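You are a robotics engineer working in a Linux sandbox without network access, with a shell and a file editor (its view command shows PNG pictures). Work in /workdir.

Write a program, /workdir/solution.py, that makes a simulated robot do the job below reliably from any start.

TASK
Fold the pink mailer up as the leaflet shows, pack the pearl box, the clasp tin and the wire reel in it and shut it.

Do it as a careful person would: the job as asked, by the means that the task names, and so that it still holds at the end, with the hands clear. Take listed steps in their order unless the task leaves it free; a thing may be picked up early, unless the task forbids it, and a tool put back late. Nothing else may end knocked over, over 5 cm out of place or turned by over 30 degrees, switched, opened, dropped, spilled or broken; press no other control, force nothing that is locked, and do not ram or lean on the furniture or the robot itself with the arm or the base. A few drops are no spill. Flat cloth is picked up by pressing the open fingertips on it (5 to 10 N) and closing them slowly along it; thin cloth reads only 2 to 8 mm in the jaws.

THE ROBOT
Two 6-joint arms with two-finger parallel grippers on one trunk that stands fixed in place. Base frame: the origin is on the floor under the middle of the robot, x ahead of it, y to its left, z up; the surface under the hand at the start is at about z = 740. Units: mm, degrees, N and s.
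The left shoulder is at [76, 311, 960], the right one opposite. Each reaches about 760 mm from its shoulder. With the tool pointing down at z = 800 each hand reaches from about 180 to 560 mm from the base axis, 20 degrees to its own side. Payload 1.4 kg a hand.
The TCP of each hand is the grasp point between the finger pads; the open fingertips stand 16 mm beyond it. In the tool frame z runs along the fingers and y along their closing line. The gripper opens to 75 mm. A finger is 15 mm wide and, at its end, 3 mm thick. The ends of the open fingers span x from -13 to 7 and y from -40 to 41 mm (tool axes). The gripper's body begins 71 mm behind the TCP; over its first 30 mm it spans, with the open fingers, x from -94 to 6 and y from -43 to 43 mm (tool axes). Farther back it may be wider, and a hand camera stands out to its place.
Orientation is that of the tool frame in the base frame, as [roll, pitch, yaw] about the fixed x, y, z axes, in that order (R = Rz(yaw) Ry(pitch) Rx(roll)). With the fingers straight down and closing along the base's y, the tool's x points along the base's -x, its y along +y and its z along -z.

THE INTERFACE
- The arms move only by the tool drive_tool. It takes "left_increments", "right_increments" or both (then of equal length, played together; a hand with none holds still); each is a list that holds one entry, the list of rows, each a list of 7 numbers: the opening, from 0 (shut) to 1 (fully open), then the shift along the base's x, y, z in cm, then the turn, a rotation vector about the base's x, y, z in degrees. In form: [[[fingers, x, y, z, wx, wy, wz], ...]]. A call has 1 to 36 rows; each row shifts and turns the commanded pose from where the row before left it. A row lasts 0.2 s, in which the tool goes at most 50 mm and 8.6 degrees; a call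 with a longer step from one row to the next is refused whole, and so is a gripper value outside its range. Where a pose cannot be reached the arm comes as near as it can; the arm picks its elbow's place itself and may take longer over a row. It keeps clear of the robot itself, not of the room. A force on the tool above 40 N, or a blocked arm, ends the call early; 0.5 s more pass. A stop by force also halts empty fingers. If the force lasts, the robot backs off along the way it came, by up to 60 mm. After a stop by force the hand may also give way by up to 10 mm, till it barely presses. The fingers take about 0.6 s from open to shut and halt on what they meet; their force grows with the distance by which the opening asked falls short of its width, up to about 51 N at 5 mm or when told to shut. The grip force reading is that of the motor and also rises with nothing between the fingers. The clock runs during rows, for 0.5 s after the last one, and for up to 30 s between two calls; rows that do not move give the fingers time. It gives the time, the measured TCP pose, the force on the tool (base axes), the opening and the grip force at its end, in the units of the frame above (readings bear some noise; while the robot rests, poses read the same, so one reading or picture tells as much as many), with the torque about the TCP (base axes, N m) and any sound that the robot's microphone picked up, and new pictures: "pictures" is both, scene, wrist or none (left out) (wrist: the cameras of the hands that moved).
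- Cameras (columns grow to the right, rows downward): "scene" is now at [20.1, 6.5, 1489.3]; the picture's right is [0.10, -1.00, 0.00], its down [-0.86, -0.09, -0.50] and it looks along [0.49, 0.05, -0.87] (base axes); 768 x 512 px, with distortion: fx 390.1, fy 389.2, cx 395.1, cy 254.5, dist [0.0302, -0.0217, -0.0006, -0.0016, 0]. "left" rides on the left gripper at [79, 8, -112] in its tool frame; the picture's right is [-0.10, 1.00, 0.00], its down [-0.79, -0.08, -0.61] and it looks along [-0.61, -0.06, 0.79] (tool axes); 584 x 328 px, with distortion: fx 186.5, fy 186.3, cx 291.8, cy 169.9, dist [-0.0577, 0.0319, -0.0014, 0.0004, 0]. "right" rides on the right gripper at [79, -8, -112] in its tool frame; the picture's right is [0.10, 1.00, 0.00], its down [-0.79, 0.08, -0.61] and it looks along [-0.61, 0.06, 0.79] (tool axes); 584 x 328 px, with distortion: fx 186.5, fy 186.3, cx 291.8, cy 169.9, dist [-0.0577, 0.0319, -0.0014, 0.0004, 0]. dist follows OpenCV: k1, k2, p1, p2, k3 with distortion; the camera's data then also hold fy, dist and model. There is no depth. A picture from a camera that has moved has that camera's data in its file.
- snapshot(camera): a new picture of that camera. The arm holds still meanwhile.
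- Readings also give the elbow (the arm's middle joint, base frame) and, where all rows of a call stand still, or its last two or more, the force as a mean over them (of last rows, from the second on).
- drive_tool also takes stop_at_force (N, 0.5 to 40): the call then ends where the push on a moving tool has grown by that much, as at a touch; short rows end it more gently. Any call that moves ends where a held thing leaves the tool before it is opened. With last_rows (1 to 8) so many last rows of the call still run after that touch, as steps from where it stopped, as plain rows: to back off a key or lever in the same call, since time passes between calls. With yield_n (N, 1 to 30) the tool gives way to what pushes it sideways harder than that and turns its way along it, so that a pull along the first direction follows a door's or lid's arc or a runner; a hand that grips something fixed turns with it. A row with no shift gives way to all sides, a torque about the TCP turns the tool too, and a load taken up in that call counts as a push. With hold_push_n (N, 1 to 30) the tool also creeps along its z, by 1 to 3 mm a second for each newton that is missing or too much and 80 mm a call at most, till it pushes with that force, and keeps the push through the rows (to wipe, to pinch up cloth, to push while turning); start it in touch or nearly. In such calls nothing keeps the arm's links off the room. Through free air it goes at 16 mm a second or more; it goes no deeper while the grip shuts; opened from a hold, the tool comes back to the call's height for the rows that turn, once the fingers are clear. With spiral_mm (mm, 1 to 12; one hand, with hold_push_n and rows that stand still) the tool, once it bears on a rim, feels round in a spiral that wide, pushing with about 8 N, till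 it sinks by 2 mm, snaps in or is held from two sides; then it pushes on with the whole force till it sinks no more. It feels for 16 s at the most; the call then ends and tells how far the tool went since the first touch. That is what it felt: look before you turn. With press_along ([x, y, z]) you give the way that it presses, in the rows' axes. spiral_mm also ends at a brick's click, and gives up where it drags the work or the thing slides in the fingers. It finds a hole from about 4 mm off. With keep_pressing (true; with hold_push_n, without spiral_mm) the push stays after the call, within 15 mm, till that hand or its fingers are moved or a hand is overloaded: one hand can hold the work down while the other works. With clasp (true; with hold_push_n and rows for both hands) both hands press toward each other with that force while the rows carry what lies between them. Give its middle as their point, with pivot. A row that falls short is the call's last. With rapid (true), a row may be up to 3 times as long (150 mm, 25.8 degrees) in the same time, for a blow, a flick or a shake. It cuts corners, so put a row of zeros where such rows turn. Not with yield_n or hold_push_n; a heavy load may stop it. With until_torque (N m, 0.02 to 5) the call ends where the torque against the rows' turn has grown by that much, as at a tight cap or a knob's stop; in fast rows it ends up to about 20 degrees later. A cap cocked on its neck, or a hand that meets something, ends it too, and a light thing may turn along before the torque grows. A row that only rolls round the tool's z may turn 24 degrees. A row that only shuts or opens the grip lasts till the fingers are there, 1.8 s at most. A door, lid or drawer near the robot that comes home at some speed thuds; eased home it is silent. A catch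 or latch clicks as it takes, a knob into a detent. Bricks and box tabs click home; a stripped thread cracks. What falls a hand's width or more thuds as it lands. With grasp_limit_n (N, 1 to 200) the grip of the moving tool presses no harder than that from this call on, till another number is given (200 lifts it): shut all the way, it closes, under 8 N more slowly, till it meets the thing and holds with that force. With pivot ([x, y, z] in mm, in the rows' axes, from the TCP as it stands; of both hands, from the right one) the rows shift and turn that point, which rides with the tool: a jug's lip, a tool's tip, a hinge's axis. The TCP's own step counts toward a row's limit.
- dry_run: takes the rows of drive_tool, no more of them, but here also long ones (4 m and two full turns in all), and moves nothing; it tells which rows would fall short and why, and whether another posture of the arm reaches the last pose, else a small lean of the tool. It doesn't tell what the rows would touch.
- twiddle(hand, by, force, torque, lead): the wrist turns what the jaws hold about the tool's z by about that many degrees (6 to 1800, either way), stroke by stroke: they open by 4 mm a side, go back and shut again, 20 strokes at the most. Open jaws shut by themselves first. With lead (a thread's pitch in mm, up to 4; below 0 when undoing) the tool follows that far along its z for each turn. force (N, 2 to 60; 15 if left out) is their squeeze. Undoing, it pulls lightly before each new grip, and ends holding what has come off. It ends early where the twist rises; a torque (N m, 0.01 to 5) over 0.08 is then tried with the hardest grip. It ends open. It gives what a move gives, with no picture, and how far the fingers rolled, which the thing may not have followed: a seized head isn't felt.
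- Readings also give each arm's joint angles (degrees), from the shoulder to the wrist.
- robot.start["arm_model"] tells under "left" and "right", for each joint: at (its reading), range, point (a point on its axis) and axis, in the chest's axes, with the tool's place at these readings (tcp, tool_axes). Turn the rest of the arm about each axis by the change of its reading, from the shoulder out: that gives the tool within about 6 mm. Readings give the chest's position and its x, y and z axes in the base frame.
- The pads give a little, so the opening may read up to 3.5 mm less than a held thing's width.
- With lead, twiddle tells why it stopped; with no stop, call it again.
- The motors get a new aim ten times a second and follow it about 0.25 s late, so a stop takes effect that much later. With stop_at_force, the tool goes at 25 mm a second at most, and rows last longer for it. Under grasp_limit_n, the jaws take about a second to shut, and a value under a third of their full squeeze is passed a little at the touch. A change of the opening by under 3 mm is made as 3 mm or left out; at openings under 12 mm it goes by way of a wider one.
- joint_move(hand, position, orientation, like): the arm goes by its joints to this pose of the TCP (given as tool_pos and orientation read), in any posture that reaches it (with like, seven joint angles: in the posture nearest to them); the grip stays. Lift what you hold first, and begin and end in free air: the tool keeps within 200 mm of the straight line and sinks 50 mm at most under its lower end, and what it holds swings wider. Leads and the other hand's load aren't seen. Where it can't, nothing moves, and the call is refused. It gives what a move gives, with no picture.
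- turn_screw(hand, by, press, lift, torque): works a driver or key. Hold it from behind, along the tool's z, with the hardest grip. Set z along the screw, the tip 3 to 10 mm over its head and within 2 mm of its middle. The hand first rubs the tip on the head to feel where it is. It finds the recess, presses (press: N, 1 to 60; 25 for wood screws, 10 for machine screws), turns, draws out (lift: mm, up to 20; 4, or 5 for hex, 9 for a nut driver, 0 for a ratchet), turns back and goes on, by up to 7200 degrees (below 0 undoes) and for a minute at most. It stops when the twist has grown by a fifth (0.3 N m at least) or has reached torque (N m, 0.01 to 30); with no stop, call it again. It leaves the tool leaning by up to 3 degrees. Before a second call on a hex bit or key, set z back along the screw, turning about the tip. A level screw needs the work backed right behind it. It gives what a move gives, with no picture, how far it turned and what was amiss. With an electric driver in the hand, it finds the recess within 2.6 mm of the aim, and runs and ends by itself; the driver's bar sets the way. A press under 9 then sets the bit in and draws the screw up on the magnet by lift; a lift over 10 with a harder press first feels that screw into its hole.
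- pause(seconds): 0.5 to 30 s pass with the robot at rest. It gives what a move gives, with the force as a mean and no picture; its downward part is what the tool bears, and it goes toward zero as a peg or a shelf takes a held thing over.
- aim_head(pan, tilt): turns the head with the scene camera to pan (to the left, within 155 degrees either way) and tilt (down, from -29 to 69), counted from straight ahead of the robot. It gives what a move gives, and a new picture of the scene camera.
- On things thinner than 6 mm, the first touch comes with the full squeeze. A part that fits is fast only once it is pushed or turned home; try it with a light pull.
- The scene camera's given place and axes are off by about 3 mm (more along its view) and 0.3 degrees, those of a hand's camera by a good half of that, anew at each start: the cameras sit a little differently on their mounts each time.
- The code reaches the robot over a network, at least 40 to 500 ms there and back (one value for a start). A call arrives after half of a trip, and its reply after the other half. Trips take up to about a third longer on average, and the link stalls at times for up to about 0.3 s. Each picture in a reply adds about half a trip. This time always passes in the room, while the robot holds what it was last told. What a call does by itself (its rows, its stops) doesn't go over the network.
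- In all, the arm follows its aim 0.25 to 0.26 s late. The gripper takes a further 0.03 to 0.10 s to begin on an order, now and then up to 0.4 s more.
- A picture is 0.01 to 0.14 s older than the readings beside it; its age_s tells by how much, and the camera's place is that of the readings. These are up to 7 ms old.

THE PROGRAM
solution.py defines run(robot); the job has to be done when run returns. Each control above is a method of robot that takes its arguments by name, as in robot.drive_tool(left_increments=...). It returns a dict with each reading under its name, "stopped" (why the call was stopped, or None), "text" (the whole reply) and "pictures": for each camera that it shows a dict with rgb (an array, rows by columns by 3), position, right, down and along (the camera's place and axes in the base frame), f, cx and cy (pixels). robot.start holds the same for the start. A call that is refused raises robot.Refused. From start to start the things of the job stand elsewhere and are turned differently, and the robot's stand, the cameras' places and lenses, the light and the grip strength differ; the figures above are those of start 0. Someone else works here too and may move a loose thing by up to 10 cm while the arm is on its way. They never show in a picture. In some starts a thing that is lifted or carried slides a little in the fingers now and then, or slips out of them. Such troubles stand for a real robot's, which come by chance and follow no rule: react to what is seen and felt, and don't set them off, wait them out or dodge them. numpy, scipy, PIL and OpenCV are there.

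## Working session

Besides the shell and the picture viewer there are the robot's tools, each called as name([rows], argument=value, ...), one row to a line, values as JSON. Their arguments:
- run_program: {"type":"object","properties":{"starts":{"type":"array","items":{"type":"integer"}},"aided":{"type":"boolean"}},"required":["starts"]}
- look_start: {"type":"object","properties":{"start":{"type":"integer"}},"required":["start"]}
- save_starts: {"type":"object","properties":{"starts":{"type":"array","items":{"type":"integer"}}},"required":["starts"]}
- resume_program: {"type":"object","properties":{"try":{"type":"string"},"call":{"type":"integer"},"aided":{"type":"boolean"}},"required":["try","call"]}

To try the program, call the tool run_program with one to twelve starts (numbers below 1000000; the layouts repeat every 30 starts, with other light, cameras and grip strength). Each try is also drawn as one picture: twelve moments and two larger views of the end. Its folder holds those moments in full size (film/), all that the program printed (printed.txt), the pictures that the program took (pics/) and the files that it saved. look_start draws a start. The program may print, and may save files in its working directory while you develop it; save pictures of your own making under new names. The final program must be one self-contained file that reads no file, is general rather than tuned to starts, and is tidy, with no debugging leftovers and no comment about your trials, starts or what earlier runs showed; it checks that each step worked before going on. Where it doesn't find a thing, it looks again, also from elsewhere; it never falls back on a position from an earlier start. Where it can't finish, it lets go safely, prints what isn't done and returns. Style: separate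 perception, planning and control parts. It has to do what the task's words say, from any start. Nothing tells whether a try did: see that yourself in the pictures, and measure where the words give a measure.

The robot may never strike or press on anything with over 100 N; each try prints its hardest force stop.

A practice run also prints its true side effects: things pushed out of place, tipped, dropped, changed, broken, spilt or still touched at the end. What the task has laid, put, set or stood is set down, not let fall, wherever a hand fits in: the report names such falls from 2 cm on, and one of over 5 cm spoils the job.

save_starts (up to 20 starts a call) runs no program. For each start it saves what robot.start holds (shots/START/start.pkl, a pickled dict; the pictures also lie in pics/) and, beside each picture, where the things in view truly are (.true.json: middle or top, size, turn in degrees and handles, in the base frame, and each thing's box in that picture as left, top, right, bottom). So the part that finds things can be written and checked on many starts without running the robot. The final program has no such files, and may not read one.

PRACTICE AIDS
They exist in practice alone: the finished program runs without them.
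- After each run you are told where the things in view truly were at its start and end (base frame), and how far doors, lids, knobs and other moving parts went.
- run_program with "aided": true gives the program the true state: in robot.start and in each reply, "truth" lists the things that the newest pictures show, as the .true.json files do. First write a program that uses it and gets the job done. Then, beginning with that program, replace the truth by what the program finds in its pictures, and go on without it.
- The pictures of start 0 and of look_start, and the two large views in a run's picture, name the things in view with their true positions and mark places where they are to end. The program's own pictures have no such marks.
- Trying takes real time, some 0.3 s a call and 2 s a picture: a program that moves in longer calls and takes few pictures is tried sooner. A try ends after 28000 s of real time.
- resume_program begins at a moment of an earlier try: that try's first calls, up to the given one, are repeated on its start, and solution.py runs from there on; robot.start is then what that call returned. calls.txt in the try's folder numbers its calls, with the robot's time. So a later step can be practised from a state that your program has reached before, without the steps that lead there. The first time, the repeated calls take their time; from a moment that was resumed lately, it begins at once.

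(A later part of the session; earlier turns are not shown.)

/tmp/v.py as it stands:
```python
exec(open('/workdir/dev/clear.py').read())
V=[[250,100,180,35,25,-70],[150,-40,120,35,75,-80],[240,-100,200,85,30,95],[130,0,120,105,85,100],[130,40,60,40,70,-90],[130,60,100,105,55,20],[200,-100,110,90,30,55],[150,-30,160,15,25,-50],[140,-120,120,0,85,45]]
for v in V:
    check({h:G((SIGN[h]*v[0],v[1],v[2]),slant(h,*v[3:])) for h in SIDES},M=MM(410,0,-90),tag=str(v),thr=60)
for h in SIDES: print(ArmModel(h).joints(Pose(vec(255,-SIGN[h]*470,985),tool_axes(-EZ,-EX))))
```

```bash
cd /workdir && cat src/e_planning.py | head -290
```

```text
# ======================================================================================
# Planning: goals for the fingertips, in the mailer's frame unless said otherwise
# ======================================================================================

@dataclass
class Goal:
    """Where the fingertips are to be, how far apart, and the force that they are to exert.

    The force acts at `contact`, a point in the frame of the fingertips.
    """
    pose: Pose
    gap: float = 0.0
    force: np.ndarray = field(default_factory=lambda: np.zeros(3))
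    contact: np.ndarray = field(default_factory=lambda: np.zeros(3))

    def towards(self, other, share):
        return Goal(self.pose.towards(other.pose, share), other.gap,
                    self.force + share * (other.force - self.force),
                    self.contact + share * (other.contact - self.contact))

    def seen_from(self, frame):
        """This goal, given in a frame, in the coordinates that the frame is given in."""
        return replace(self, pose=frame @ self.pose, force=frame.R @ self.force)

    def shifted(self, x=0.0, y=0.0, z=0.0):
        return Goal(self.pose.shifted(vec(x, y, z)), self.gap)

    def backed(self, distance):
        return self.shifted(*-distance * self.pose.R[:, 2])

    def opened(self, gap):
        return Goal(self.pose, gap)

    def pushing(self, force):
        return replace(self, force=force)


def slant(side, azimuth, elevation, roll=0.0):
    """Tool orientation for work on the mailer.

    The fingers point towards the lid at azimuth 0 and inward from the hand's own side at 90,
    and elevation tips them down. At roll 0 the jaws close level, with the camera underneath.
    """
    ahead = vec(-SIGN[side] * sin(azimuth), cos(azimuth), 0)
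    beside = vec(-SIGN[side] * cos(azimuth), -sin(azimuth), 0)
    below = -ahead * sin(elevation) - EZ * cos(elevation)
    return tool_axes(ahead * cos(elevation) - EZ * sin(elevation), below * cos(roll) + beside * sin(roll))


def reach(side, outward, y, z, *angles):
    """A goal so far out on the hand's own side, with the tool slanted by the angles."""
    return Goal(Pose(vec(SIGN[side] * outward, y, z), slant(side, *angles)))


def bearing_down(axes, press, lean=0.1):
    """A downward force that leans a little along the fingers, so that they do not slide back."""
    return press * (lean * unit(axes[:, 2] * vec(1, 1, 0)) - EZ)


def panel_pose(name, angles):
    return Mailer(None).folded(angles).placements()[name]


def crease_moment(name, angle, rest=0.0, set_share=0.6):
    """Moment (N mm) to hold a crease that rested at `rest` and takes a set as it is bent farther."""
    width = np.ptp(PANELS[name].outline @ PANELS[name].axis)
    return 0.026 * width * max(0, angle - max(rest, set_share * (angle - 12)))


# ---- Places to wait and to look from ------------------------------------------------

TIPPING_PLACE, WORK_PLACE, SHUTTING_PLACE = on_table(425, -25, -110), on_table(440, 0, -90), on_table(428, 0, -90)
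FIRST_VIEWS = [(250, 100, 180, 35, 25, -70), (150, -40, 120, 35, 75, -80),
               (240, -100, 200, 85, 30, 95), (130, 0, 120, 105, 85, 100)]
CLOSE_VIEWS = [(130, 40, 60, 40, 70, -90), (130, 60, 100, 105, 55, 20), (200, -100, 110, 90, 30, 55),
               (150, -30, 160, 15, 25, -50), (140, -120, 120, 0, 85, 45)]


def clear_of_table(side):
    """In the robot's frame: high up and out of the scene camera's way."""
    return Goal(Pose(vec(255, -470 * SIGN[side], 985), tool_axes(-EZ, -EX)))


def gate(side):
    """In the robot's frame: beside the standing lid, with the hand camera on the box."""
    return reach(side, 200, -50, 190, 75, 45).seen_from(WORK_PLACE)


def viewpoint(side, view):
    """In the robot's frame: a pose from which the hand camera sees the flat blank."""
    return reach(side, *view).opened(FULL_GAP).seen_from(on_table(410, 0, -90))


# ---- Sliding the blank on the table -------------------------------------------------

SLIDE_SPOTS = [(f"{side} {name}", vec(SIGN[side] * x, y, CARD)) for side in SIDES for name, x, y in
               (("front ear", 120, -88), ("back ear", 120, 88), ("lid wing", 110, 185),
                ("outer wall", 130, -20), ("outer wall", 130, 0), ("outer wall", 130, 20))]


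def square_place(table):
    """Where the blank lies for lifting its front wall and side walls."""
    return on_table(max(395, table.edge + 80), 0, -90)


def lifting_place(table):
    """Where the right hand can take the lid by its wing."""
    return on_table(max(400, table.edge + 112), -85, -128)


def short_of_leaflet(mailer, frame, table):
    """The frame, drawn towards the robot as far as the mailer needs to stay clear of the leaflet."""
    return frame.shifted(-EX * max(0, mailer.placed(frame).corners()[:, 0].max() - table.leaflet + 16))


def slide_frames(mailer, target, table, share=1.0, count=6):
    """The mailer's frames along a share of its way to a target."""
    middle, start = vec(0, 50, 0), mailer.frame
    frames = [start]
    for s in np.linspace(0, share, count)[1:]:
        R = start.towards(target, s).R
        frame = Pose((1 - s) * start.apply(middle) + s * target.apply(middle) - R @ middle, R)
        frames.append(short_of_leaflet(mailer, frame, table))
    return frames


def heading_from(model, point):
    return np.degrees(np.arctan2(point[1] - model.foot[1], point[0] - model.foot[0]))


def pointing(heading, elevation):
    ahead = vec(cos(heading), sin(heading), 0)
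    return tool_axes(ahead * cos(elevation) - EZ * sin(elevation), -ahead)


def ease(model, pose):
    """How comfortably an arm takes a pose: clear of its joint limits and of the robot's trunk."""
    q = model.joints(pose)
    nearest = min(pose.apply(vec(76, 0, -127))[0], model.chain(q)[0][4][0])
    return min(model.margin(pose), q[2] - 40, (nearest - 180) / 3)


def slide_tracks(model, spots, frames, table, elevations):
    """The tracks that one hand can follow with a spot of the blank, as (elevation, poses)."""
    for spot in spots:
        points = np.array([frame.apply(spot) for frame in frames])
        if max(table.edge + 28, 280) < points[:, 0].min() and points[:, 0].max() < table.leaflet - 90:
            for elevation in elevations:
                poses = [Pose(p, pointing(heading_from(model, points.mean(0)), elevation)) for p in points]
                if min(ease(model, pose) for pose in poses) > 12:
                    yield elevation, poses
                    break


def plan_slide(models, mailer, target, table):
    """In the robot's frame: poses of two fingertips that drag the blank as far as they can, or None."""
    poses = mailer.placements()
    spots = [spot for name, spot in SLIDE_SPOTS if poses[name].apply(spot)[2] < 3 * CARD]
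    elevations = (88, 80, 72, 64) if mailer.angles["back wall"] < 65 else (56, 62, 50)
    for share in (1, 0.8, 0.65, 0.5, 0.4, 0.3, 0.2):
        frames = slide_frames(mailer, target, table, share)
        pairs = [(min(left_elevation, right_elevation) + 0.1 * min(np.linalg.norm(left[0].p - right[0].p), 300),
                  {LEFT: left, RIGHT: right})
                 for (left_elevation, left), (right_elevation, right)
                 in product(*(list(slide_tracks(models[side], spots, frames, table, elevations))
                              for side in SIDES))
                 if min(a.p[1] - b.p[1] for a, b in zip(left, right)) > 170]
        if pairs:
            return max(pairs, key=lambda pair: pair[0])[1]
    return None


def dragging(poses, press=5.0, friction=0.7):
    """Goals that come down on the first pose and pull the card through the others."""
    ways = np.gradient([pose.p for pose in poses], axis=0)
    pulls = [press * (friction * way / max(np.linalg.norm(way), 1.5) - EZ) for way in ways]
    return [Goal(poses[0]).shifted(z=-1), Goal(poses[0], 0, -press * EZ)] + [
        Goal(pose, 0, pull) for pose, pull in zip(poses, pulls)]


# ---- Raising a flat flap ------------------------------------------------------------

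class Pinch:
    """One fingertip bears on the card behind a crease, and the other swings the flap's edge up."""

    PRESS, PULL, SQUEEZE, BEHIND, SWING = 20.0, 5.0, 11, 7.0, (8, 16, 25, 34, 44)

    def __init__(self, side, name, spot, azimuth, elevation):
        self.side, self.name, self.panel = side, name, PANELS[name]
        self.span = self.panel.length + self.BEHIND
        self.gap = min(FULL_GAP, self.span + 8)
        middle = vec(*spot, 0) + self.panel.outward * (self.gap / 2 - self.BEHIND)
        self.upright = Goal(Pose(middle, slant(side, azimuth, elevation)), self.gap)
        self.inner = EY * np.sign(self.upright.pose.R[:, 1] @ -self.panel.outward)
        self.force = bearing_down(self.upright.pose.R, self.PRESS, 0.15)

    def start(self, inward=0.0):
        """The open jaws on the table, tilted so that the outer fingertip is sure to touch it."""
        pose = self.upright.pose.shifted(-inward * self.panel.outward)
        return Goal(pose.turned(-4 * self.panel.axis, pose.p), self.gap)

    def landed(self, start):
        return replace(start, force=self.force - 0.6 * self.PULL * self.panel.outward,
                       contact=0.33 * self.inner * self.gap)

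    def swung(self, landed, angle, width, load=1.0, share=1.0):
        """The jaws turned about the inner fingertip, from the pose in which they have landed."""
        R, finger = turn(self.panel.axis * angle) @ landed.R, self.inner * width / 2
        pose = Pose(landed.apply(self.inner * self.gap / 2) - R @ finger, R)
        return Goal(pose, self.panel.length - 14, load * (self.force - self.PULL * self.panel.outward), share * finger)

    def release(self, landed, width, gap):
        eased = self.swung(landed, 0.7 * self.SWING[-1], width, 0.25)
        free = eased.opened(gap)
        return [eased, free, free.shifted(z=3), free.backed(30).shifted(z=8),
                self.upright.opened(gap).shifted(z=75)]


FRONT_PINCH = Pinch(RIGHT, "front wall", (40, -56.5), 90, 65)
WING_PINCH = Pinch(RIGHT, "right lid wing", (87, 190), 0, 50)
HEM_PINCHES = [Pinch(side, side + " inner wall", (168.1 * SIGN[side], 0), 0, 68) for side in SIDES]


# ---- Holding the base down ----------------------------------------------------------

@dataclass
class Hold:
    """A hand's hold on the mailer, and the way by which it comes and goes."""
    side: str
    goal: Goal
    way: list


def floor_hold(side, outward, y, angles, way):
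    """Shut fingertips that press on the base; the way is given as offsets from them."""
    spot = reach(side, outward, y, CARD, *angles)
    return Hold(side, spot.pushing(bearing_down(spot.pose.R, 15)),
                [spot.shifted(SIGN[side] * out, back, up) for out, back, up in way + [(0, 0, 6)]])


LIFT_HOLD = floor_hold(LEFT, -15, -12, (5, 53, -85), [(0, -15, 77)])
BACK_HOLD = floor_hold(LEFT, 0, -14, (12, 35, 90), [(0, 0, 77)])
FRONT_HOLD = floor_hold(LEFT, 78, 25, (77, 51, -25), [(40, -25, 110), (5, -5, 50)])
SIDE_HOLDS = {side: floor_hold(side, 58, -9, (14, 62, 12), [(10, -30, 110), (0, -5, 50)]) for side in SIDES}


def bracing(hold, push):
    """The holding hand's goal while the other one pushes: it takes up what friction does not."""
    level, down = push.force * vec(1, 1, 0), max(0, -push.force[2])
    size = max(np.linalg.norm(level), 1e-6)
    return hold.goal.pushing(hold.goal.force * max(0.65, 1 - down / 30)
                             - 0.8 * level * max(0, size - 0.35 * down) / size)


# ---- Back and front walls -----------------------------------------------------------

def lifting(wall, wing=None, gap=0.0, rest=None):
    """The right jaws on the lid's wing, which they bend back flat as they raise the back wall.

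    They push through the lid's crease, so that only the wall's crease is bent.
    """
    wing = np.interp(wall, (0, 50, 102), (33, 12, -15)) if wing is None else wing
    poses = Mailer(None).folded({"back wall": wall, "right lid wing": wing}).placements()
    jaws = poses["right lid wing"] @ Pose(vec(121, 188, 0),
                                          tool_axes(-vec(cos(20), sin(20), 0), vec(sin(20), -cos(20), 0)))
    moment = 0 if rest is None else crease_moment("back wall", wall + 8, rest) + 25 * cos(wall)
    return Goal(jaws, gap, poses["lid"].R[:, 2] * moment / WALL,
                jaws.inverse().apply(poses["lid"].apply(vec(50, HALF_DEPTH + WALL, 0))))


def behind_back_wall(angle, rest):
    """The fingertip on the outer face of the back wall, turned so as to meet it end on at last."""
    def at(*values):
        return np.interp(angle, (40, 62, 90, 105, 120, 135, 150), values)

    axes = slant(RIGHT, at(82, 92, 110, 119, 126, 134, 141), at(21, 21, 23, 28, 36, 46, 55), 90)
    wall = panel_pose("back wall", {"back wall": angle})
    moment = (crease_moment("back wall", angle, rest, 0.55) + 25 * cos(angle) * (angle > rest)
              + 18 * max(0, angle - 140))
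    return Goal(Pose(wall.apply(vec(70, HALF_DEPTH + 55, -4)), axes), 0, wall.R[:, 2] * moment / 55)


def way_behind_back_wall(angle):
    """From the side, through the notch between the ear and the lid's wing."""
    wall, goal = panel_pose("back wall", {"back wall": angle}), behind_back_wall(min(angle, 72), angle)
    return [Goal(Pose(wall.apply(vec(outward, HALF_DEPTH + radius, -behind)), goal.pose.R))
            for outward, radius, behind in ((185, 80, 12), (125, 70, 21), (70, 55, 17))]


def on_front_edge(angle, rest):
```

```bash
cd /workdir && cat src/e_planning.py | tail -n +291
```

```text
    """The finger's flank under the edge of the front wall, which clings to it as it goes up."""
    wall = panel_pose("front wall", {"front wall": angle})
    edge = wall.apply(vec(-32, -HALF_DEPTH - WALL, -1.5))
    force = (np.interp(angle, (35, 60), (1.5, 0)) * EY
             + wall.R[:, 2] * crease_moment("front wall", angle, rest) / WALL)
    return Goal(Pose(edge + vec(0, 1, -min(14, edge[2] - 7.5)), slant(RIGHT, 52, 47, -62)), 0,
                force - 0.25 * force[1] * EX)


def under_front_wall(angle, rest):
    """The fingertip on the outer face of the front wall, turned so as to meet it end on."""
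    def at(*values):
        return np.interp(angle, (45, 75, 100, 150), values)

    wall = panel_pose("front wall", {"front wall": angle})
    point = wall.apply(vec(-33, -HALF_DEPTH - at(44, 48, 50, 50), -at(13, 6, 3, 3)))
    axes = slant(RIGHT, at(45, 32, 28, 28), at(38, 29, 26, 38), at(0, 10, 20, 35))
    force = wall.R[:, 2] * (crease_moment("front wall", angle, rest) + 25 * max(0, angle - 137)) / 50
    return Goal(Pose(point, axes), 0, force - 0.25 * force[1] * EX)


def behind_ear(side, end, wall, angle, rest=0.0):
    name, stages = f"{side} {end} ear", (0, 45, 90, 120, 152)
    first, last = {BACK: (vec(88, 36, 60), vec(12, 42, 10)), FRONT: (vec(35, 42, -15), vec(88, 46, 5))}[end]
    ear = panel_pose(name, {end + " wall": wall, name: angle})
    height = np.interp(angle, stages, (10, 15, 24, 17, 10))
    force = ear.R[:, 2] * crease_moment(name, angle, rest) / 43
    force[2] += 0 if rest else np.interp(angle, stages, (0, 0.4, 0, -1.2, -1.8))
    return Goal(Pose(ear.apply(vec(SIGN[side] * 138, END_SIGN[end] * (HALF_DEPTH + height), -5)),
                     slant(side, *first + (last - first) * np.clip(angle / 152, 0, 1))), 0, force)


def righting(side, end, angle):
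    """A fingertip on the outside of the front wall, or of the lid above the back wall."""
    outward, radius, angles = {BACK: (112, 125, (84, 36)), FRONT: (70, 45, (35, 48, -10))}[end]
    wall = panel_pose(end + " wall", {end + " wall": angle})
    point = wall.apply(vec(SIGN[side] * outward, END_SIGN[end] * (HALF_DEPTH + radius), -5))
    return Goal(Pose(point, slant(side, *angles)), 0, wall.R[:, 2] * 40 / radius * (angle > 85))


def before_wing(side, angle):
    """A fingertip on the inner face of a wing of the standing lid."""
    wing = panel_pose(side + " lid wing", {"back wall": 87, side + " lid wing": angle})
    return Goal(Pose(wing.apply(vec(SIGN[side] * 127, 181.5, 5)), slant(side, 35, 40)))


# ---- Side walls ---------------------------------------------------------------------

# Outer wall's angle, angle of the two creases beyond it, the inner fingertip's distance from
# the last crease, gap, elevation, lean towards the lid, and the force outward and upward.
ROLL_STAGES = np.array([
    (8, 24, 45, 0, 30, 0, 0, 0.4), (30, 37, 43, 0, 28, 0, -0.5, 0.2), (50, 44, 38, 0, 24, 4, -0.8, 0),
    (53, 46, 36, 15, 23, 5, -0.8, 0), (55, 48, 36, 30, 22, 6, -0.8, 0), (58, 51, 36, 45, 21, 7, -0.9, 0),
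    (60, 54, 37, 58, 20, 8, -1, -0.3), (70, 75, 39, 58, 32, 18, -1.2, -1), (78, 100, 42, 54, 60, 30, -1.2, -1.5),
    (85, 125, 44, 48, 81, 30, -1.5, -2), (88, 138, 46, 42, 86, 30, -1.8, -2.3), (89, 150, 48, 35, 89, 30, -2, -2.5),
    (90, 166, 48, 22, 90, 30, -1, -2)])


def rolling(side, outer, bend, distance, gap, elevation, lean, outward, upward):
    """The jaws astride a side wall as it is rolled over its ears."""
    s, top = SIGN[side], max(0, bend - 18 * max(0, 1 - bend / 70)) / 2
    inner = panel_pose(side + " inner wall",
                       {side + " outer wall": outer, side + " wall top": top, side + " inner wall": bend - top})
    axes = turn(EX * lean) @ slant(side, np.interp(elevation, (30, 70), (78, 90)), elevation, 90)
    across = axes[:, 1] * np.sign(axes[:, 1] @ vec(-s * sin(elevation), 0, cos(elevation)))
    point = inner.apply(vec(s * (168.1 + distance), -8, -CARD / 2))
    return Goal(Pose(point - across * gap / 2, axes), gap, vec(s * outward, 0, upward))


def rolled(side, gap):
    return rolling(side, 90, 180, 45, 10, 90, 30, 0, 0).opened(gap)


def plan_roll(side, outer, bend):
    """The way to a side wall that stands at these angles, and the goals that roll it up from there."""
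    if outer + bend < 110:
        way = [reach(side, outward, -8, z, 78, 30, 90) for outward, z in ((255, 70), (245, 8))]
        goals = [reach(side, 217, -8, 8, 78, 30, 90)] + [rolling(side, *stage) for stage in ROLL_STAGES]
    else:
        totals, total = ROLL_STAGES[:, :2].sum(1), max(152, outer + bend - 25)
        distance, gap, elevation, lean = (np.interp(total, totals, column) for column in ROLL_STAGES.T[2:6])
        entry = rolling(side, outer, bend - 25, distance, gap + 8, elevation, lean, 0, 0)
        way = [entry.backed(65), entry]
        goals = [rolling(side, *stage) for stage in ROLL_STAGES[totals > total + 8]]
    return way, goals + [rolled(side, 20)]


def locked_side(side):
    return {f"{side} {name}": angle for name, angle in
            (("back ear", 90), ("front ear", 90), ("outer wall", 90), ("wall top", 81), ("inner wall", 98))}


# ---- The lid ------------------------------------------------------------------------

TRAY = {"back wall": 88, "front wall": 88, **locked_side(LEFT), **locked_side(RIGHT)}


def lid_lean(mailer):
    """How far the lid is lowered, as if the back wall stood as it does in TRAY."""
    return mailer.angles["lid"] + mailer.angles["back wall"] - TRAY["back wall"]


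def lid_poses(lean, tuck=0.0, wing=88.0):
    angles = {"lid": lean, "tuck": tuck, "left lid wing": wing, "right lid wing": wing}
    return Mailer(None).folded({**TRAY, **angles}).placements()


def front_wall_grip(side, gap=0.0):
    return reach(side, 38, -57, 40, 90, 55).opened(gap)


def curling(lean, tuck, gap=0.0, loaded=False):
    """The right jaws on the tuck's corner."""
    poses = lid_poses(lean, tuck)
    lid = poses["lid"]
    jaws = poses["tuck"] @ Pose(vec(62, 267, 0), tool_axes(-vec(sin(68), cos(68), 0), vec(-cos(68), sin(68), 0)))
    moment = 4.3 * (tuck - 0.6 * max(0, tuck - 12)) - 4.5 * (lean + 0.6 * max(0, -lean - 12))
    return Goal(jaws, gap, -lid.R[:, 2] * moment / 109.5 * loaded, jaws.inverse().apply(lid.apply(vec(10, 229, 0))))


def wing_grip(side, wing, lean, gap=0.0, down=0.0):
    s = SIGN[side]
    jaws = Pose(vec(s * 127, 193.5, 0), tool_axes(vec(-s, -1, 0), vec(s, -1, 0)))
    return Goal(lid_poses(lean, wing=wing)[side + " lid wing"] @ jaws, gap, -down * EZ)


def on_ridge(lean, tuck, down=0.0):
    """The right fingertips on the tuck, just beyond its crease."""
    point = lid_poses(lean, tuck)["tuck"].apply(vec(15, 237, -CARD / 2))
    return Goal(Pose(point + 3 * EZ, slant(RIGHT, 85, 56)), 0, -down * EZ)


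def astride_ridge(lean, tuck, down=0.0, wide=False):
    """The right jaws across the tuck's crease, one on the tuck and one on the lid."""
    poses = lid_poses(lean, tuck)
    front = poses["tuck"].apply(vec(10, 270, -CARD / 2))
    span = poses["lid"].apply(vec(10, 173, -CARD / 2)) - front
    gap, tilt = (74, -10) if wide else (np.linalg.norm(span), np.degrees(np.arctan2(span[2], span[1])))
    axes = turn(EX * tilt) @ slant(RIGHT, 90, 60)
    return Goal(Pose(front + vec(0, cos(tilt), sin(tilt)) * gap / 2 - 2 * axes[:, 2], axes), gap, -down * EZ)


def tucking(lean, tuck):
    """The jaws curl the tuck in behind the front wall while they lower the lid."""
    return [astride_ridge(lean + 3, tuck + 10, 1, True), astride_ridge(44, 86, 2, True)] + [
        astride_ridge(*stage) for stage in ((48, 94, 2.5), (50, 106, 3.5), (51, 120, 4), (59, 120, 4), (66, 117, 4))]


def on_lid(lean, down=0.0):
    point = lid_poses(lean)["lid"].apply(vec(0, 211.5, -CARD / 2))
    return Goal(Pose(point + 3 * EZ, slant(RIGHT, 70, 68)), 0, -down * EZ)


# ---- The things to be packed --------------------------------------------------------

OPEN_GAP = 68.0


@dataclass
class Grasp:
    """In the robot's frame: a way to take an item, and how awkward it is."""
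    pose: Pose
    elevation: float
    cost: float


def around_item(spot, axes, floor):
    """The fingertips' pose when the jaws are round the middle of an item."""
    return Pose(vec(spot[0], spot[1], floor + ITEM_HEIGHT / 2) + 5 * axes[:, 2], axes)


def packing_elevation(item):
    return 74 if item.round else 57


def plan_grasp(model, item, elevations=(90, 82, 74, 66, 57, 50, 45), leans=(0, -6, 6, -12, 12)):
    """The easiest grasp of an item as it lies, or None. The jaws square up a box that is askew."""
    if item.round:
        turns = [(heading_from(model, item.pose.p) + by, 0.05 * abs(by)) for by in range(-90, 91, 30)]
    else:
        turns = [(yaw_of(item.pose) + end + by, 0.9 * abs(by)) for end in (0, 180) for by in range(-24, 25, 12)]
    grasps = []
    for (heading, cost), elevation, lean in product(turns, elevations, leans):
        axes = turn(lean * vec(cos(heading), sin(heading), 0)) @ pointing(heading, elevation)
        pose = around_item(item.pose.p, axes, TABLE_Z + 0.45 * abs(lean))
        room = 8 + min(ease(model, pose), ease(model, pose.shifted(60 * EZ)))
        if room > 0:
            cost += 2 * abs(lean) + 0.1 * abs(elevation - 70) + 2 * max(0, 15 - room)
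            grasps.append(Grasp(pose, elevation, cost))
    return min(grasps, key=lambda grasp: grasp.cost, default=None)


def plan_packing_grasp(model, item):
    """A grasp that leaves the item level when the hand reaches into the box."""
    return plan_grasp(model, item, [packing_elevation(item)], [0])


def packing_hands(items):
    """The round things go to one end of the box each, and the other one between them."""
    round_ones = sorted((item for item in items if item.round), key=lambda item: -item.pose.p[1])
    return {**{item.name: LEFT if item.pose.p[1] > 0 else RIGHT for item in items},
            **{item.name: side for item, side in zip(round_ones, SIDES)}}


def packing_way(side, item):
    """The way into the box, past the standing lid, down to the item's place."""
    if item.round:
        axes = turn(EX * 11) @ slant(side, 90, packing_elevation(item))
        place = around_item((SIGN[side] * (item.width / 2 + 29), 2), axes, CARD + 4.4)
    else:
        place = around_item((0, 5), slant(side, 0, packing_elevation(item)), CARD)
    return [Goal(place).shifted(SIGN[side] * outward - place.p[0] * (outward > 0), y, z) for outward, y, z in
            ((250, -40, 60), (160, -35, 85), (0, -25, 85), (0, -6, 55), (0, 0, 18), (0, 0, 1))]


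def working_area(mailer, table):
    """In the robot's frame: the part of the table that the mailer or a hand will sweep."""
    frames = slide_frames(mailer, square_place(table), table, count=16) + [lifting_place(table), WORK_PLACE]
    points = [mailer.placed(frame).corners() for frame in frames]
    points.append(WORK_PLACE.apply(list(product((-365, 365), (-150, 110), [0]))))
    return cv2.convexHull(np.vstack(points)[:, :2].astype(np.float32))


def room_from(area, point):
    return -cv2.pointPolygonTest(area, (float(point[0]), float(point[1])), True)


def plan_parking(model, item, others, area, table):
    """In the robot's frame: the best spot outside the working area to set an item down, or None."""
    spots = []
    for spot in table_grid(np.arange(280, 620, 20.0), np.arange(-560, 561, 20.0)).reshape(-1, 3):
        room = min([room_from(area, spot) - 55] + [np.linalg.norm(spot - other.pose.p) - 95 for other in others])
        if room > 0 and table.holds(spot, 45):
            pose = around_item(spot, pointing(heading_from(model, spot), packing_elevation(item)), TABLE_Z)
            comfort = min(ease(model, pose), ease(model, pose.shifted(60 * EZ)))
            if comfort > 4:
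                spots.append((np.linalg.norm(spot - item.pose.p) - 8 * min(comfort, 16) - min(room, 25), spot))
    return min(spots, key=lambda entry: entry[0])[1] if spots else None
```

```bash
cd /workdir && cat src/f_control.py src/c_mailer.py src/d3_eyes.py
```

```text
# ======================================================================================
# Control
# ======================================================================================

class Hand:
    """State of one arm: what it was last told and what it last read."""

    MOST_LAG, MOST_TWIST = 90.0, 17.0    # aimed farther off than this, an arm counts as blocked

    def __init__(self, side, reply):
        self.side = side
        self.model = ArmModel(side)
        self.read(reply)
        self.aim, self.trim = self.q.copy(), np.zeros(6)
        self.goal = Goal(self.tip, self.gap)

    def read(self, reply):
        orientation = Rotation.from_euler("xyz", reply[self.side + "_orientation"], degrees=True)
        self.tcp = Pose(vec(*reply[self.side + "_tool_pos"]), orientation.as_matrix())
        self.q = self.model.read_joints(self.tcp)
        self.gap = min(reply[self.side + "_finger_gap"], FULL_GAP)
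        self.force = -vec(*reply[self.side + "_force"])
        self.torque = -1000 * vec(*reply[self.side + "_wrist_torque"])

    @property
    def tip(self):
        return self.model.tip(self.q - UNSEEN_FLEX * (self.aim - self.q))

    def forget_aim(self, loaded=False):
        """After a stop the arm is aimed where it stands; after falling short, where its load shows."""
        slopes = self.model.jacobian(self.q, self.tcp.p)
        wind_up = (np.degrees(slopes[:3].T @ self.force) + slopes[3:].T @ self.torque) / JOINT_STIFFNESS
        self.aim, self.trim = self.q + wind_up * loaded, np.zeros(6)
        self.goal = Goal(self.tip, self.goal.gap)

    def strain(self, q, aim):
        """The lag of an arm at q behind an aim, as a share of what is allowed."""
        lag = self.model.read_tcp(q).inverse() @ self.model.read_tcp(aim)
        return max(np.linalg.norm(lag.p) / self.MOST_LAG, np.linalg.norm(turn_vector(lag.R)) / self.MOST_TWIST)

    def aim_for(self, goal):
        q = self.model.joints(goal.pose)
        wind_up = (1 + UNSEEN_FLEX) * self.model.wind_up(q, goal.force, goal.pose.apply(goal.contact))
        return np.clip(q + wind_up / max(1.0, self.strain(q, q + wind_up)), JOINT_LOW + 2, JOINT_HIGH - 2)


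class Motion:
    """Moves the two soft arms along goals for their true fingertips."""

    ROW_TIME, MAX_ROWS = 0.2, 36

    def __init__(self, robot):
        self.robot = robot
        self.hands = {side: Hand(side, robot.start) for side in SIDES}
        self.reply, self.clicks = robot.start, 0

    def __getitem__(self, side):
        return self.hands[side]

    def _rows(self, hand, aims):
        """Rows of drive_tool that lead through these (joint aim, gap) pairs."""
        rows, before = [], hand.model.read_tcp(hand.aim)
        for q, gap in aims:
            after = hand.model.read_tcp(q)
            shift, spin = after.p - before.p, turn_vector(after.R @ before.R.T)
            parts = int(max(np.linalg.norm(shift) / 48, np.linalg.norm(spin) / 8.4)) + 1
            rows += [[float(v) for v in (gap / FULL_GAP, *shift / parts / 10, *spin / parts)]] * parts
            before = after
        return rows

    def _play(self, aims, rest=0, **options):
        rows = {side: self._rows(self[side], aims[side]) for side in aims}
        count = max(len(r) for r in rows.values()) + rest
        for side, r in rows.items():
            r += [[r[-1][0]] + [0.0] * 6] * (count - len(r))
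            self[side].aim = aims[side][-1][0]
        for first in range(0, count, self.MAX_ROWS):
            self.reply = self.robot.drive_tool(
                **{side + "_increments": [r[first:first + self.MAX_ROWS]] for side, r in rows.items()},
                **options)
            for hand in self.hands.values():
                hand.read(self.reply)
            self.clicks += (self.reply.get("heard") or "").count("click")
            stopped = self.reply["stopped"]
            halted = [side for side in SIDES if stopped or side + " hand out of reach" in self.reply["text"]]
            for side in halted:
                self[side].forget_aim(loaded=not stopped)
            if halted:
                raise Setback(stopped or "a pose is out of reach")

    def move(self, paths, speed=120.0, rest=0, keep_trim=False, **options):
        """Leads the hands along straight lines through lists of goals, in step with each other."""
        aims = {side: [] for side in paths}
        for index in range(max(len(goals) for goals in paths.values())):
            legs = {side: (self[side].goal, goals[min(index, len(goals) - 1)])
                    for side, goals in paths.items()}
            length = max(max(np.linalg.norm(b.pose.p - a.pose.p),
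                             3 * np.linalg.norm(turn_vector(b.pose.R @ a.pose.R.T)),
                             3 * np.linalg.norm(b.force - a.force)) for a, b in legs.values())
            count = int(length / (speed * self.ROW_TIME)) + 1
            for side, (a, b) in legs.items():
                aims[side] += [(self[side].aim_for(a.towards(b, (k + 1) / count)), b.gap)
                               for k in range(count)]
                self[side].goal = b
        for side, path in aims.items():
            hand, old_trim = self[side], self[side].trim
            if not keep_trim:
                last_leg = path[-1][0] - (path[-3][0] if len(path) > 2 else hand.aim - old_trim)
                hand.trim = JOINT_FRICTION * np.tanh(last_leg / 0.5)
            aims[side] = [(q + old_trim + (hand.trim - old_trim) * (k + 1) / len(path), gap)
                          for k, (q, gap) in enumerate(path)]
        self._play(aims, rest, **options)

    def travel(self, goals, **options):
        """Takes the hands through free air to one goal each, joint by joint."""
        for _ in range(3):
            self._swing(goals, **options)
            astray = [side for side in goals if np.abs(self[side].aim - self[side].q).max() > 1.2]
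            for side in astray:
                self[side].forget_aim()
            if not astray:
                return

    def _swing(self, goals, **options):
        ends = {side: self[side].aim_for(goal) for side, goal in goals.items()}
        count = int(max(np.linalg.norm((ends[side] - self[side].aim) * vec(1.4, 1.4, 1.3, 1.2, 1, 1))
                        for side in goals) / 7) + 2
        shares = np.linspace(0, 1, count + 1)[1:]
        shares = (shares + shares ** 2 * (3 - 2 * shares)) / 2
        aims = {}
        for side, goal in goals.items():
            hand, way = self[side], ends[side] - self[side].aim
            hand.goal, hand.trim = goal, JOINT_FRICTION * np.tanh(way / 0.5)
            aims[side] = [(hand.aim + s * (way + hand.trim), goal.gap) for s in shares]
        self._play(aims, **options)

    def settle(self, *sides, tolerance=1.2, tries=3, ignore=None):
        """Trims the aims till the fingertips are at their goals, but for the direction `ignore`."""
        for _ in range(tries):
            aims = {}
            for side in sides:
                hand = self[side]
                tip, goal = hand.tip, hand.goal.pose
                miss, twist = goal.p - tip.p, turn_vector(goal.R @ tip.R.T)
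                if ignore is not None:
                    miss = miss - ignore * (miss @ ignore)
                step = hand.model.joints(Pose(tip.p + miss, goal.R)) - hand.model.joints(tip)
                step /= max(1.0, np.abs(step).max() / 4)
                if (max(np.linalg.norm(miss), np.linalg.norm(twist)) > tolerance
                        and hand.strain(hand.q, hand.aim + step) < 1.06):
                    hand.trim = hand.trim + step
                    aims[side] = [(hand.aim + step / 2, hand.goal.gap), (hand.aim + step, hand.goal.gap)]
            if not aims:
                return
            self._play(aims)

    def land(self, side, goal):
        """Goes the last bit from where the hand truly is, making up for its sag."""
        hand = self[side]
        hand.goal = replace(hand.goal, pose=hand.tip)
        hand.trim = hand.aim - hand.aim_for(hand.goal)
        self.move({side: [goal]}, speed=30, keep_trim=True)

    def set_gap(self, gaps, limit=None):
        """Opens or shuts the fingers where the hands stand, and waits for them."""
        for side, gap in gaps.items():
            self[side].goal = replace(self[side].goal, gap=gap)
        options = {} if limit is None else {"grasp_limit_n": limit}
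        self._play({side: [(self[side].aim, gap)] for side, gap in gaps.items()}, rest=3, **options)


class Hands:
    """Both hands at work on the mailer, with goals given in its frame."""

    STUCK = 22.0

    def __init__(self, motion):
        self.motion, self.frame, self.hold = motion, WORK_PLACE, None

    def tip(self, side):
        return self.frame.inverse() @ self.motion[side].tip

    def move_both(self, paths, **options):
        self.motion.move({side: [goal.seen_from(self.frame) for goal in goals]
                          for side, goals in paths.items()}, **options)

    def move(self, side, goals, **options):
        self.move_both({side: goals}, **options)

    def travel(self, goals):
        self.motion.travel({side: goal.seen_from(self.frame) for side, goal in goals.items()})

    def approach(self, side, way, tolerance=2.0):
        """Travels to the first goal of a way and follows the rest of it."""
        self.travel({side: way[0]})
        self.move(side, way[1:])
        self.motion.settle(side, tolerance=tolerance)

    def rest(self, place, sides=SIDES):
        """Takes to their resting places those hands that are not there yet."""
        goals = {side: place(side) for side in sides
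                 if np.linalg.norm(self.motion[side].tip.p - place(side).pose.p) > 20}
        if goals:
            self.motion.travel(goals)

    def bear_on(self, side, goal):
        """Touches down gently before it presses with the goal's force."""
        self.move(side, [goal.pushing(2 * unit(goal.force))], speed=30, keep_trim=True)
        self.move(side, [goal], speed=70, keep_trim=True)

    def press_down(self, hold):
        """Lands the hand that hovers at the start of the hold's way."""
        self.move(hold.side, hold.way[1:])
        self.motion.settle(hold.side, tolerance=2)
        self.hold = hold
        self.bear_on(hold.side, hold.goal)

    def push(self, goals, **options):
        """Moves the free hand, with the holding one braced against its force, unless it sticks."""
        holder, side = self.hold.side, OTHER[self.hold.side]
        for part in np.array_split(goals, (len(goals) + 2) // 3):
            self.move_both({side: part, holder: [bracing(self.hold, goal) for goal in part]}, **options)
            if np.linalg.norm(self.tip(side).p - part[-1].pose.p) > self.STUCK:
                raise Setback("the card does not give way")

    def let_go(self):
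        hold, self.hold = self.hold, None
        slack = Goal(Pose(self.tip(hold.side).p, hold.goal.pose.R))
        self.move(hold.side, [slack, slack.opened(hold.way[-1].gap)], speed=100, rest=2)
        self.move(hold.side, hold.way[::-1], speed=100)

    def withdraw(self):
        """After a setback: eases off, draws the hands back the way that they point, and rests them."""
        holder = self.hold and self.hold.side
        for side in sorted(SIDES, key=lambda s: s == holder):
            hand = self.motion[side]
            slack = Goal(hand.tip, min(FULL_GAP, hand.gap + 14) * (hand.gap > 1))
            with suppress(Setback):
                if side == holder:
                    self.let_go()
                elif np.linalg.norm(slack.pose.p - self.frame.p) < 400:
                    self.motion.move({side: [slack]}, rest=2)
                    self.motion.move({side: [slack.backed(25).shifted(z=5), slack.backed(75).shifted(z=30)]})
            with suppress(Setback):
                self.rest(gate, [side])


# ======================================================================================
# Model of the mailer
# ======================================================================================

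CARD = 3.0
HALF_WIDTH, HALF_DEPTH, WALL = 98.2, 56.5, 63.0
TABS = 2    # on each side wall
FRONT, BACK = "front", "back"
END_SIGN = {FRONT: -1, BACK: 1}


@dataclass
class Panel:
    """A panel of the flat blank: it hangs on its parent by a crease and reaches outward from it."""
    parent: str
    crease: np.ndarray
    outward: np.ndarray
    outline: np.ndarray

    @property
    def axis(self):
        return vec(self.outward[1], -self.outward[0], 0)

    @property
    def length(self):
        return ((self.outline - self.crease) @ self.outward).max()


def blank_panels():
    def panel(parent, crease, outward, outline):
        return Panel(parent, vec(*crease, 0), outward, np.array([(x, y, 0.0) for x, y in outline]))

    def mirrored(half):
        return half + [(-x, y) for x, y in half[::-1]]

    notch = [(11.5 * sin(a), -119.5 + 11.5 * cos(a)) for a in (12, 38, 64, 90)]
    corner = [(60 + 22 * cos(a), 264 + 22 * sin(a)) for a in np.linspace(0, 90, 5)]
    ear = [(95, 59.5), (146.8, 59.5), (146.8, 102), (121, 117), (95, 117.8)]
    panels = {
        "base": panel(None, (0, 0), EY, mirrored([(98.2, -56.5), (98.2, 56.5)])),
        "front wall": panel("base", (0, -56.5), -EY, mirrored(notch + [(95, -119.5), (95, -56.5)])),
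        "back wall": panel("base", (0, 56.5), EY, mirrored([(95, 56.5), (95, 119.5)])),
        "lid": panel("back wall", (0, 119.5), EY, mirrored([(87, 119.5), (87, 229)])),
        "tuck": panel("lid", (0, 229), EY, mirrored([(81, 229)] + corner))}
    for side, sign in SIGN.items():
        for name, parent, crease, outline in (
                ("front ear", "front wall", (95, -88), [(x, -y) for x, y in ear[::-1]]),
                ("back ear", "back wall", (95, 88), ear),
                ("outer wall", "base", (98.2, 0),
                 [(98.2, -58.2), (161.2, -58.2), (161.2, 58.2), (98.2, 58.2)]),
                ("wall top", side + " outer wall", (161.2, 0),
                 [(161.2, -55.5), (168.1, -54.6), (168.1, 54.6), (161.2, 55.5)]),
                ("inner wall", side + " wall top", (168.1, 0),
                 [(168.1, -54.6), (229.7, -52), (229.7, 52), (168.1, 54.6)]),
                ("lid wing", "lid", (87, 190),
                 [(87, 122), (97, 124.5), (107, 130.3), (118, 140), (130, 154.5), (139.3, 170),
                  (139.3, 205.5), (87, 224)])):
            panels[f"{side} {name}"] = panel(parent, (sign * crease[0], crease[1]), sign * EX,
                                             [(sign * x, y) for x, y in outline[::sign]])
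    return panels


PANELS = blank_panels()
CREASES = [name for name in PANELS if name != "base"]


@dataclass
class Mailer:
    """Where the mailer lies and how far each crease is folded."""
    frame: Pose
    angles: dict = field(default_factory=lambda: dict.fromkeys(CREASES, 0.0))

    def folded(self, angles):
        return Mailer(self.frame, {**self.angles, **angles})

    def placed(self, frame):
        return Mailer(frame, self.angles)

    def placements(self):
        """For each panel, the pose that takes its middle plane from the blank to the mailer's frame."""
        poses = {"base": Pose(EZ * CARD / 2)}
        for name in CREASES:
            panel = PANELS[name]
            fold = Pose(np.zeros(3)).turned(panel.axis * self.angles[name], panel.crease)
            poses[name] = poses[panel.parent] @ fold
        return poses

    def corners(self):
        return self.frame.apply(np.vstack([pose.apply(PANELS[name].outline)
                                           for name, pose in self.placements().items()]))


ITEM_HEIGHT = 16.0


@dataclass
class Item:
    """A thing to be packed, the width at which it is gripped, and where it lies.

    Its colour reaches from its top down to the height `coloured_from`.
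    """
    name: str
    footprint: np.ndarray
    width: float
    round: bool
    coloured_from: float
    pose: Pose = None

    def corners(self, pose=None):
        return (pose or self.pose).apply(np.vstack([self.footprint + EZ * z
                                                    for z in (self.coloured_from, ITEM_HEIGHT)]))


def things_to_pack():
    circle = np.array([(cos(a), sin(a), 0) for a in range(0, 360, 20)])
    return [Item("pearl box", np.array(list(product((-35, 35), (-23, 23), [0.0]))), 46, False, 3),
            Item("clasp tin", 22 * circle, 44, True, 6), Item("wire reel", 24 * circle, 48, True, 13)]


class Eyes:
    """Takes the pictures, and keeps what they have shown of the table, the mailer and the items."""

    SCENE, TILT = "scene", 55

    def __init__(self, robot, hands):
        self.robot, self.hands = robot, hands
        self.calibration = Calibration({side: hand.model for side, hand in hands.items()})
        self.table = self.mailer = self.backdrop = None
        self.items = things_to_pack()

    def turn_head(self, pan=0):
        self.robot.aim_head(pan=pan, tilt=self.TILT)

    def sight(self, camera, reply=None):
        """A picture, placed as the calibration has it, with the robot's own parts masked."""
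        picture = Picture((reply or self.robot.snapshot(camera=camera))["pictures"][camera])
        placing = len(self.calibration.placings)
        if camera == self.SCENE:
            sighting = Sighting(None, None, picture.camera, picture, placing)
            picture.hide([TRUNK])
        else:
            hand = self.hands[camera]
            sighting = Sighting(camera, hand.q, hand.tcp.inverse() @ picture.camera, picture, placing)
        picture.camera = self.calibration.camera(sighting)
        for side, hand in self.hands.items():
            picture.hide(hand.model.bodies(hand.q, hand.gap, 3)[:3] if side == camera
                         else hand.model.bodies(hand.q, hand.gap, 8))
        return sighting

    def mailer_sight(self, camera, reply=None):
        """As sight, with the items and the leaflet's pink drawings masked as well."""
        sighting = self.sight(camera, reply)
        sighting.picture.hide([padded(item.corners(), 4) for item in self.items if item.pose])
        if camera == self.SCENE:
            sighting.picture.clear[self.backdrop] = 0
        return sighting

    def survey(self):
        """Finds the table and the flat blank; says whether the blank is in view."""
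        picture = self.sight(self.SCENE).picture
        self.table = find_table(picture)
        foot = picture.project(vec(self.table.leaflet + 5, 0, TABLE_Z))[1]
        pink = cv2.dilate((picture.pink > 0.3).astype(np.uint8), np.ones((5, 5), np.uint8)) > 0
        self.backdrop = pink & (np.arange(len(pink)) < foot)[:, None]
        picture.clear[self.backdrop] = 0
        self.mailer = search_mailer(picture, Mailer(None), range(0, 360, 30))
        return self.mailer is not None and mismatch(mailer_view(picture, self.mailer), self.mailer) < 0.2

    def calibrate(self, sightings):
        """Learns from sightings of the blank where it now lies."""
        self.calibration.placings.append(self.mailer.frame)
        self.calibration.learn(sightings)
        self.mailer = self.mailer.placed(self.calibration.placings[-1])

    def look(self, expected=None, cameras=()):
        """Finds the mailer again, and measures the creases for which new angles are expected."""
        scene, creases = self.mailer_sight(self.SCENE).picture, list(expected or ())
        guesses = [self.mailer.folded(expected), self.mailer] if expected else [self.mailer]
        mailer = locate_mailer(scene, guesses, creases)
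        views = [mailer_view(scene, mailer)]
        if creases:
            close = [mailer_view(self.mailer_sight(side).picture, mailer, 100, 2) for side in cameras]
            likely = {name: [guess.angles[name] for guess in guesses] for name in creases}
            mailer = measure_creases(views + close, mailer, likely)
        self.mailer = fit_mailer(views, mailer, grains=(2, 1))

    def mailer_has_moved(self):
        return has_moved(self.mailer_sight(self.SCENE).picture, self.mailer)

    def spot(self, camera, items):
        """Notes where a new picture shows the items; gives back those that it does not show."""
        poses = find_items(self.sight(camera).picture, items, self.table)
        for item in items:
            item.pose = poses.get(item.name, item.pose)
        return [item for item in items if item.name not in poses]
```

```bash
cd /workdir && cat dev/x0.py dev/x1.py dev/v.py dev/build.sh; cat dev/ed.py; ls dev
```

```text
def peek(job,label,side,keys):
    r=job.motion.reply; spy=job.robot; spy.snapshot(camera='scene'); job.motion.reply=r
    H=job.motion[side]; t=job.hands.tip(side).p
    print(spy.n,label,t,'F',job.hands.frame.R.T@H.force,f"g{H.gap:.1f} gf{r[side+'_gripper_force']:.0f}",*[f"{abbr(k)}{v:.1f}"+'?'*(k not in spy.fresh) for k,v in spy.ang.items() if abbr(k) in keys])

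def peek(job,label,side,keys):
    r=job.motion.reply; spy=job.robot; spy.snapshot(camera='scene'); job.motion.reply=r
    H=job.motion[side]; t=job.hands.tip(side).p
    print(spy.n,label,t,'F',job.hands.frame.R.T@H.force,f"g{H.gap:.1f} gf{r[side+'_gripper_force']:.0f}",*[f"{abbr(k)}{v:.1f}"+'?'*(k not in spy.fresh) for k,v in spy.ang.items() if abbr(k) in keys])
def right_wall(self, side, end):
    s, start, done = SIGN[side], righting(side, end, 52), righting(side, end, 75)
    way_in, way_out = {BACK: ((s * 70, -15, 25), [(s * 90, 0, 20), (s * 120, -90, 20)]),
                       FRONT: ((s * 20, -10, 60), [(s * 20, -10, 60)])}[end]
    self.hands.approach(side, [start.shifted(*way_in), start])
    self.hands.push([righting(side, end, angle) for angle in (70, {BACK:84,FRONT:93}[end])], speed=50)
    self.motion.settle(side)
    self.hands.push([done] + [done.shifted(*offset) for offset in way_out])
    peek(self,'righted',side,['BW','FW','lid'])
Job.right_wall=right_wall
def roll_side(self, side):
    K=[side[0].upper()+k for k in ('OW','WT','IW','BE','FE')]+['BW','FW']
    self.hold_down(SIDE_HOLDS[OTHER[side]]); peek(self,'held',side,['BW','FW','lid'])
    for end in (BACK, FRONT):
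        if end==FRONT: self.right_wall(side, end)
    way, goals = plan_roll(side, 0, 18)
    self.hands.approach(side, way, 1.2)
    self.hands.move(side, goals[:1], speed=40, keep_trim=True)
    self.hands.push(goals[:9], speed=50); peek(self,'8',side,K)
    for g in goals[9:13]:
        self.hands.push([g],speed=50); peek(self,'st',side,K)
    g=replace(rolling(side,90,155,51,33,90,30,-2,-3.5)); self.hands.push([g],speed=50); self.motion.settle(side); peek(self,'low',side,K)
    self.robot.pause(seconds=4); peek(self,'wait',side,K)
    self.hands.move(side,[rolled(side,0).shifted(z=-4)],speed=40,rest=4,keep_trim=True,grasp_limit_n=200); peek(self,'hard',side,K)
    self.motion.set_gap({side: 0},limit=5); peek(self,'light',side,K)
    self.robot.pause(seconds=4); peek(self,'wait',side,K)
    self.motion.set_gap({side: 14},limit=200); peek(self,'14',side,K)
    self.motion.set_gap({side: 30}); peek(self,'30',side,K)
    raise Failure('end')
Job.roll_side=roll_side
import sys,glob,pickle,json
src=open('/tmp/final.py').read(); exec(src); w=open('/workdir/dev/wrap.py').read(); exec(w[:w.index('class Spy')])
def load(run): return pickle.load(open(glob.glob(f'/workdir/runs/{run}*/log.pkl')[0],'rb'))
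def hand_of(e,h):
    H=Hand(h,e['r']); H.model.errors=e['errors'][h]; H.aim=e['aim'][h]; return H
def show(run,a,b,sides='lr',keys=None):
    prev=None
    for e in load(run)['log']:
        if not a<=e['n']<=b: continue
        F=thaw(e['frame']); o=f"{e['n']} {e['where'][:9]}"
        if 'left_tool_pos' in e['r']:
            for h in SIDES:
                if h[0] not in sides: continue
                H=hand_of(e,h); t=F.inverse()@H.tip; g=thaw(e['goal'][h]).seen_from(F.inverse())
                o+=f" {h[0]}{t.p} e{t.p-g.pose.p} F{F.R.T@H.force} g{H.gap:.0f}"
        if 'scene' in e['r']['pictures'] and e['raw']:
            o+=f" => {[int(v) for v in e['raw']['centre'][:2]]} {e['raw']['yaw']:.0f} t{e['raw']['tilt']} "+' '.join(f'{abbr(k)}{v:.0f}'+'?'*(k not in e['fresh']) for k,v in sorted(e['ang'].items()) if (abbr(k) in keys if keys else abs(v)>2))
        if e['call']=='snapshot' and 'scene' not in e['r']['pictures']: continue
        import re; o=re.sub(r'\s+',' ',o).replace('[ ','[').replace('.','').replace('-0','0')
        if e['call']=='snapshot' and prev: prev+=o[o.find(' =>'):] if '=>' in o else ''
        else:
            if prev: print(prev)
            prev=o
    print(prev)
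if __name__=='__main__':
    a=sys.argv; show(a[1],int(a[2]),int(a[3]),a[4] if len(a)>4 else 'lr',a[5].split(',') if len(a)>5 else None)
# usage: build.sh [final | dev [RUN_START STEP]]
cd /workdir
cat src/a_geom.py src/b_arm.py src/c_mailer.py src/d_perception.py src/d2_calibration.py src/d3_eyes.py src/e_planning.py src/f_control.py src/g_job.py > /tmp/final.py
if [ "$1" = final ]; then cp /tmp/final.py solution.py; else
python3 - "$@" <<'P'
import sys,pickle,glob,os
a=sys.argv[1:]; st=None
if len(a)>2:
    L=pickle.load(open(glob.glob(f'/workdir/runs/{a[1]}/log.pkl')[0],'rb')); n,st=L['states'][int(a[2])]; print('resume try',a[1],'call',n)
open('/workdir/solution.py','w').write(open('/tmp/final.py').read()+f"\nSTATE={st!r}\nUNTIL={os.environ.get('UNTIL','99')}\nTRACE={os.environ.get('TRACE','()')}\n"+open('/workdir/dev/wrap.py').read()+(open(os.environ['EXP']).read() if 'EXP' in os.environ else ''))
P
fi
python3 -m py_compile solution.py; wc -l /tmp/final.py
def sub(f,a,b):
    s=open(f).read(); assert s.count(a)==1,(f,a,s.count(a)); open(f,'w').write(s.replace(a,b))
def cut(f,a,b,new=''):
    s=open(f).read(); i=s.index(a); j=s.index(b,i); open(f,'w').write(s[:i]+new+s[j:])
A,B,M,D,K,Y,P,C,J=['/workdir/src/'+f for f in ('a_geom.py','b_arm.py','c_mailer.py','d_perception.py','d2_calibration.py','d3_eyes.py','e_planning.py','f_control.py','g_job.py')]
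W='/workdir/dev/wrap.py'
build.sh
c1.py
c2.py
c3.py
c4.py
c5.py
c6.py
c7.py
cal.pkl
calib.txt
cam.py
clear.py
e1.py
e10.py
e11.py
e12.py
e13.py
e14.py
e15.py
e16.py
e17.py
e18.py
e19.py
e2.py
e20.py
e21.py
e22.py
e23.py
e24.py
e25.py
e26.py
e27.py
e28.py
e29.py
e3.py
e30.py
e31.py
e32.py
e33.py
e34.py
e35.py
e36.py
e37.py
e38.py
e39.py
e4.py
e5.py
e6.py
e7.py
e8.py
e9.py
ed.py
fake.py
fakeall.py
flat.py
h.py
kin.py
lags.py
last.sh
lay.py
lib0.py
lib1.py
mk.sh
model.py
mont.py
off.py
p0.py
pinches.py
pr.sh
replay.py
snaps.py
steps.py
t.py
t1.py
t2.py
t3.py
t4.py
t5.py
tables.json
v.py
wrap.py
x0.py
x1.py
```

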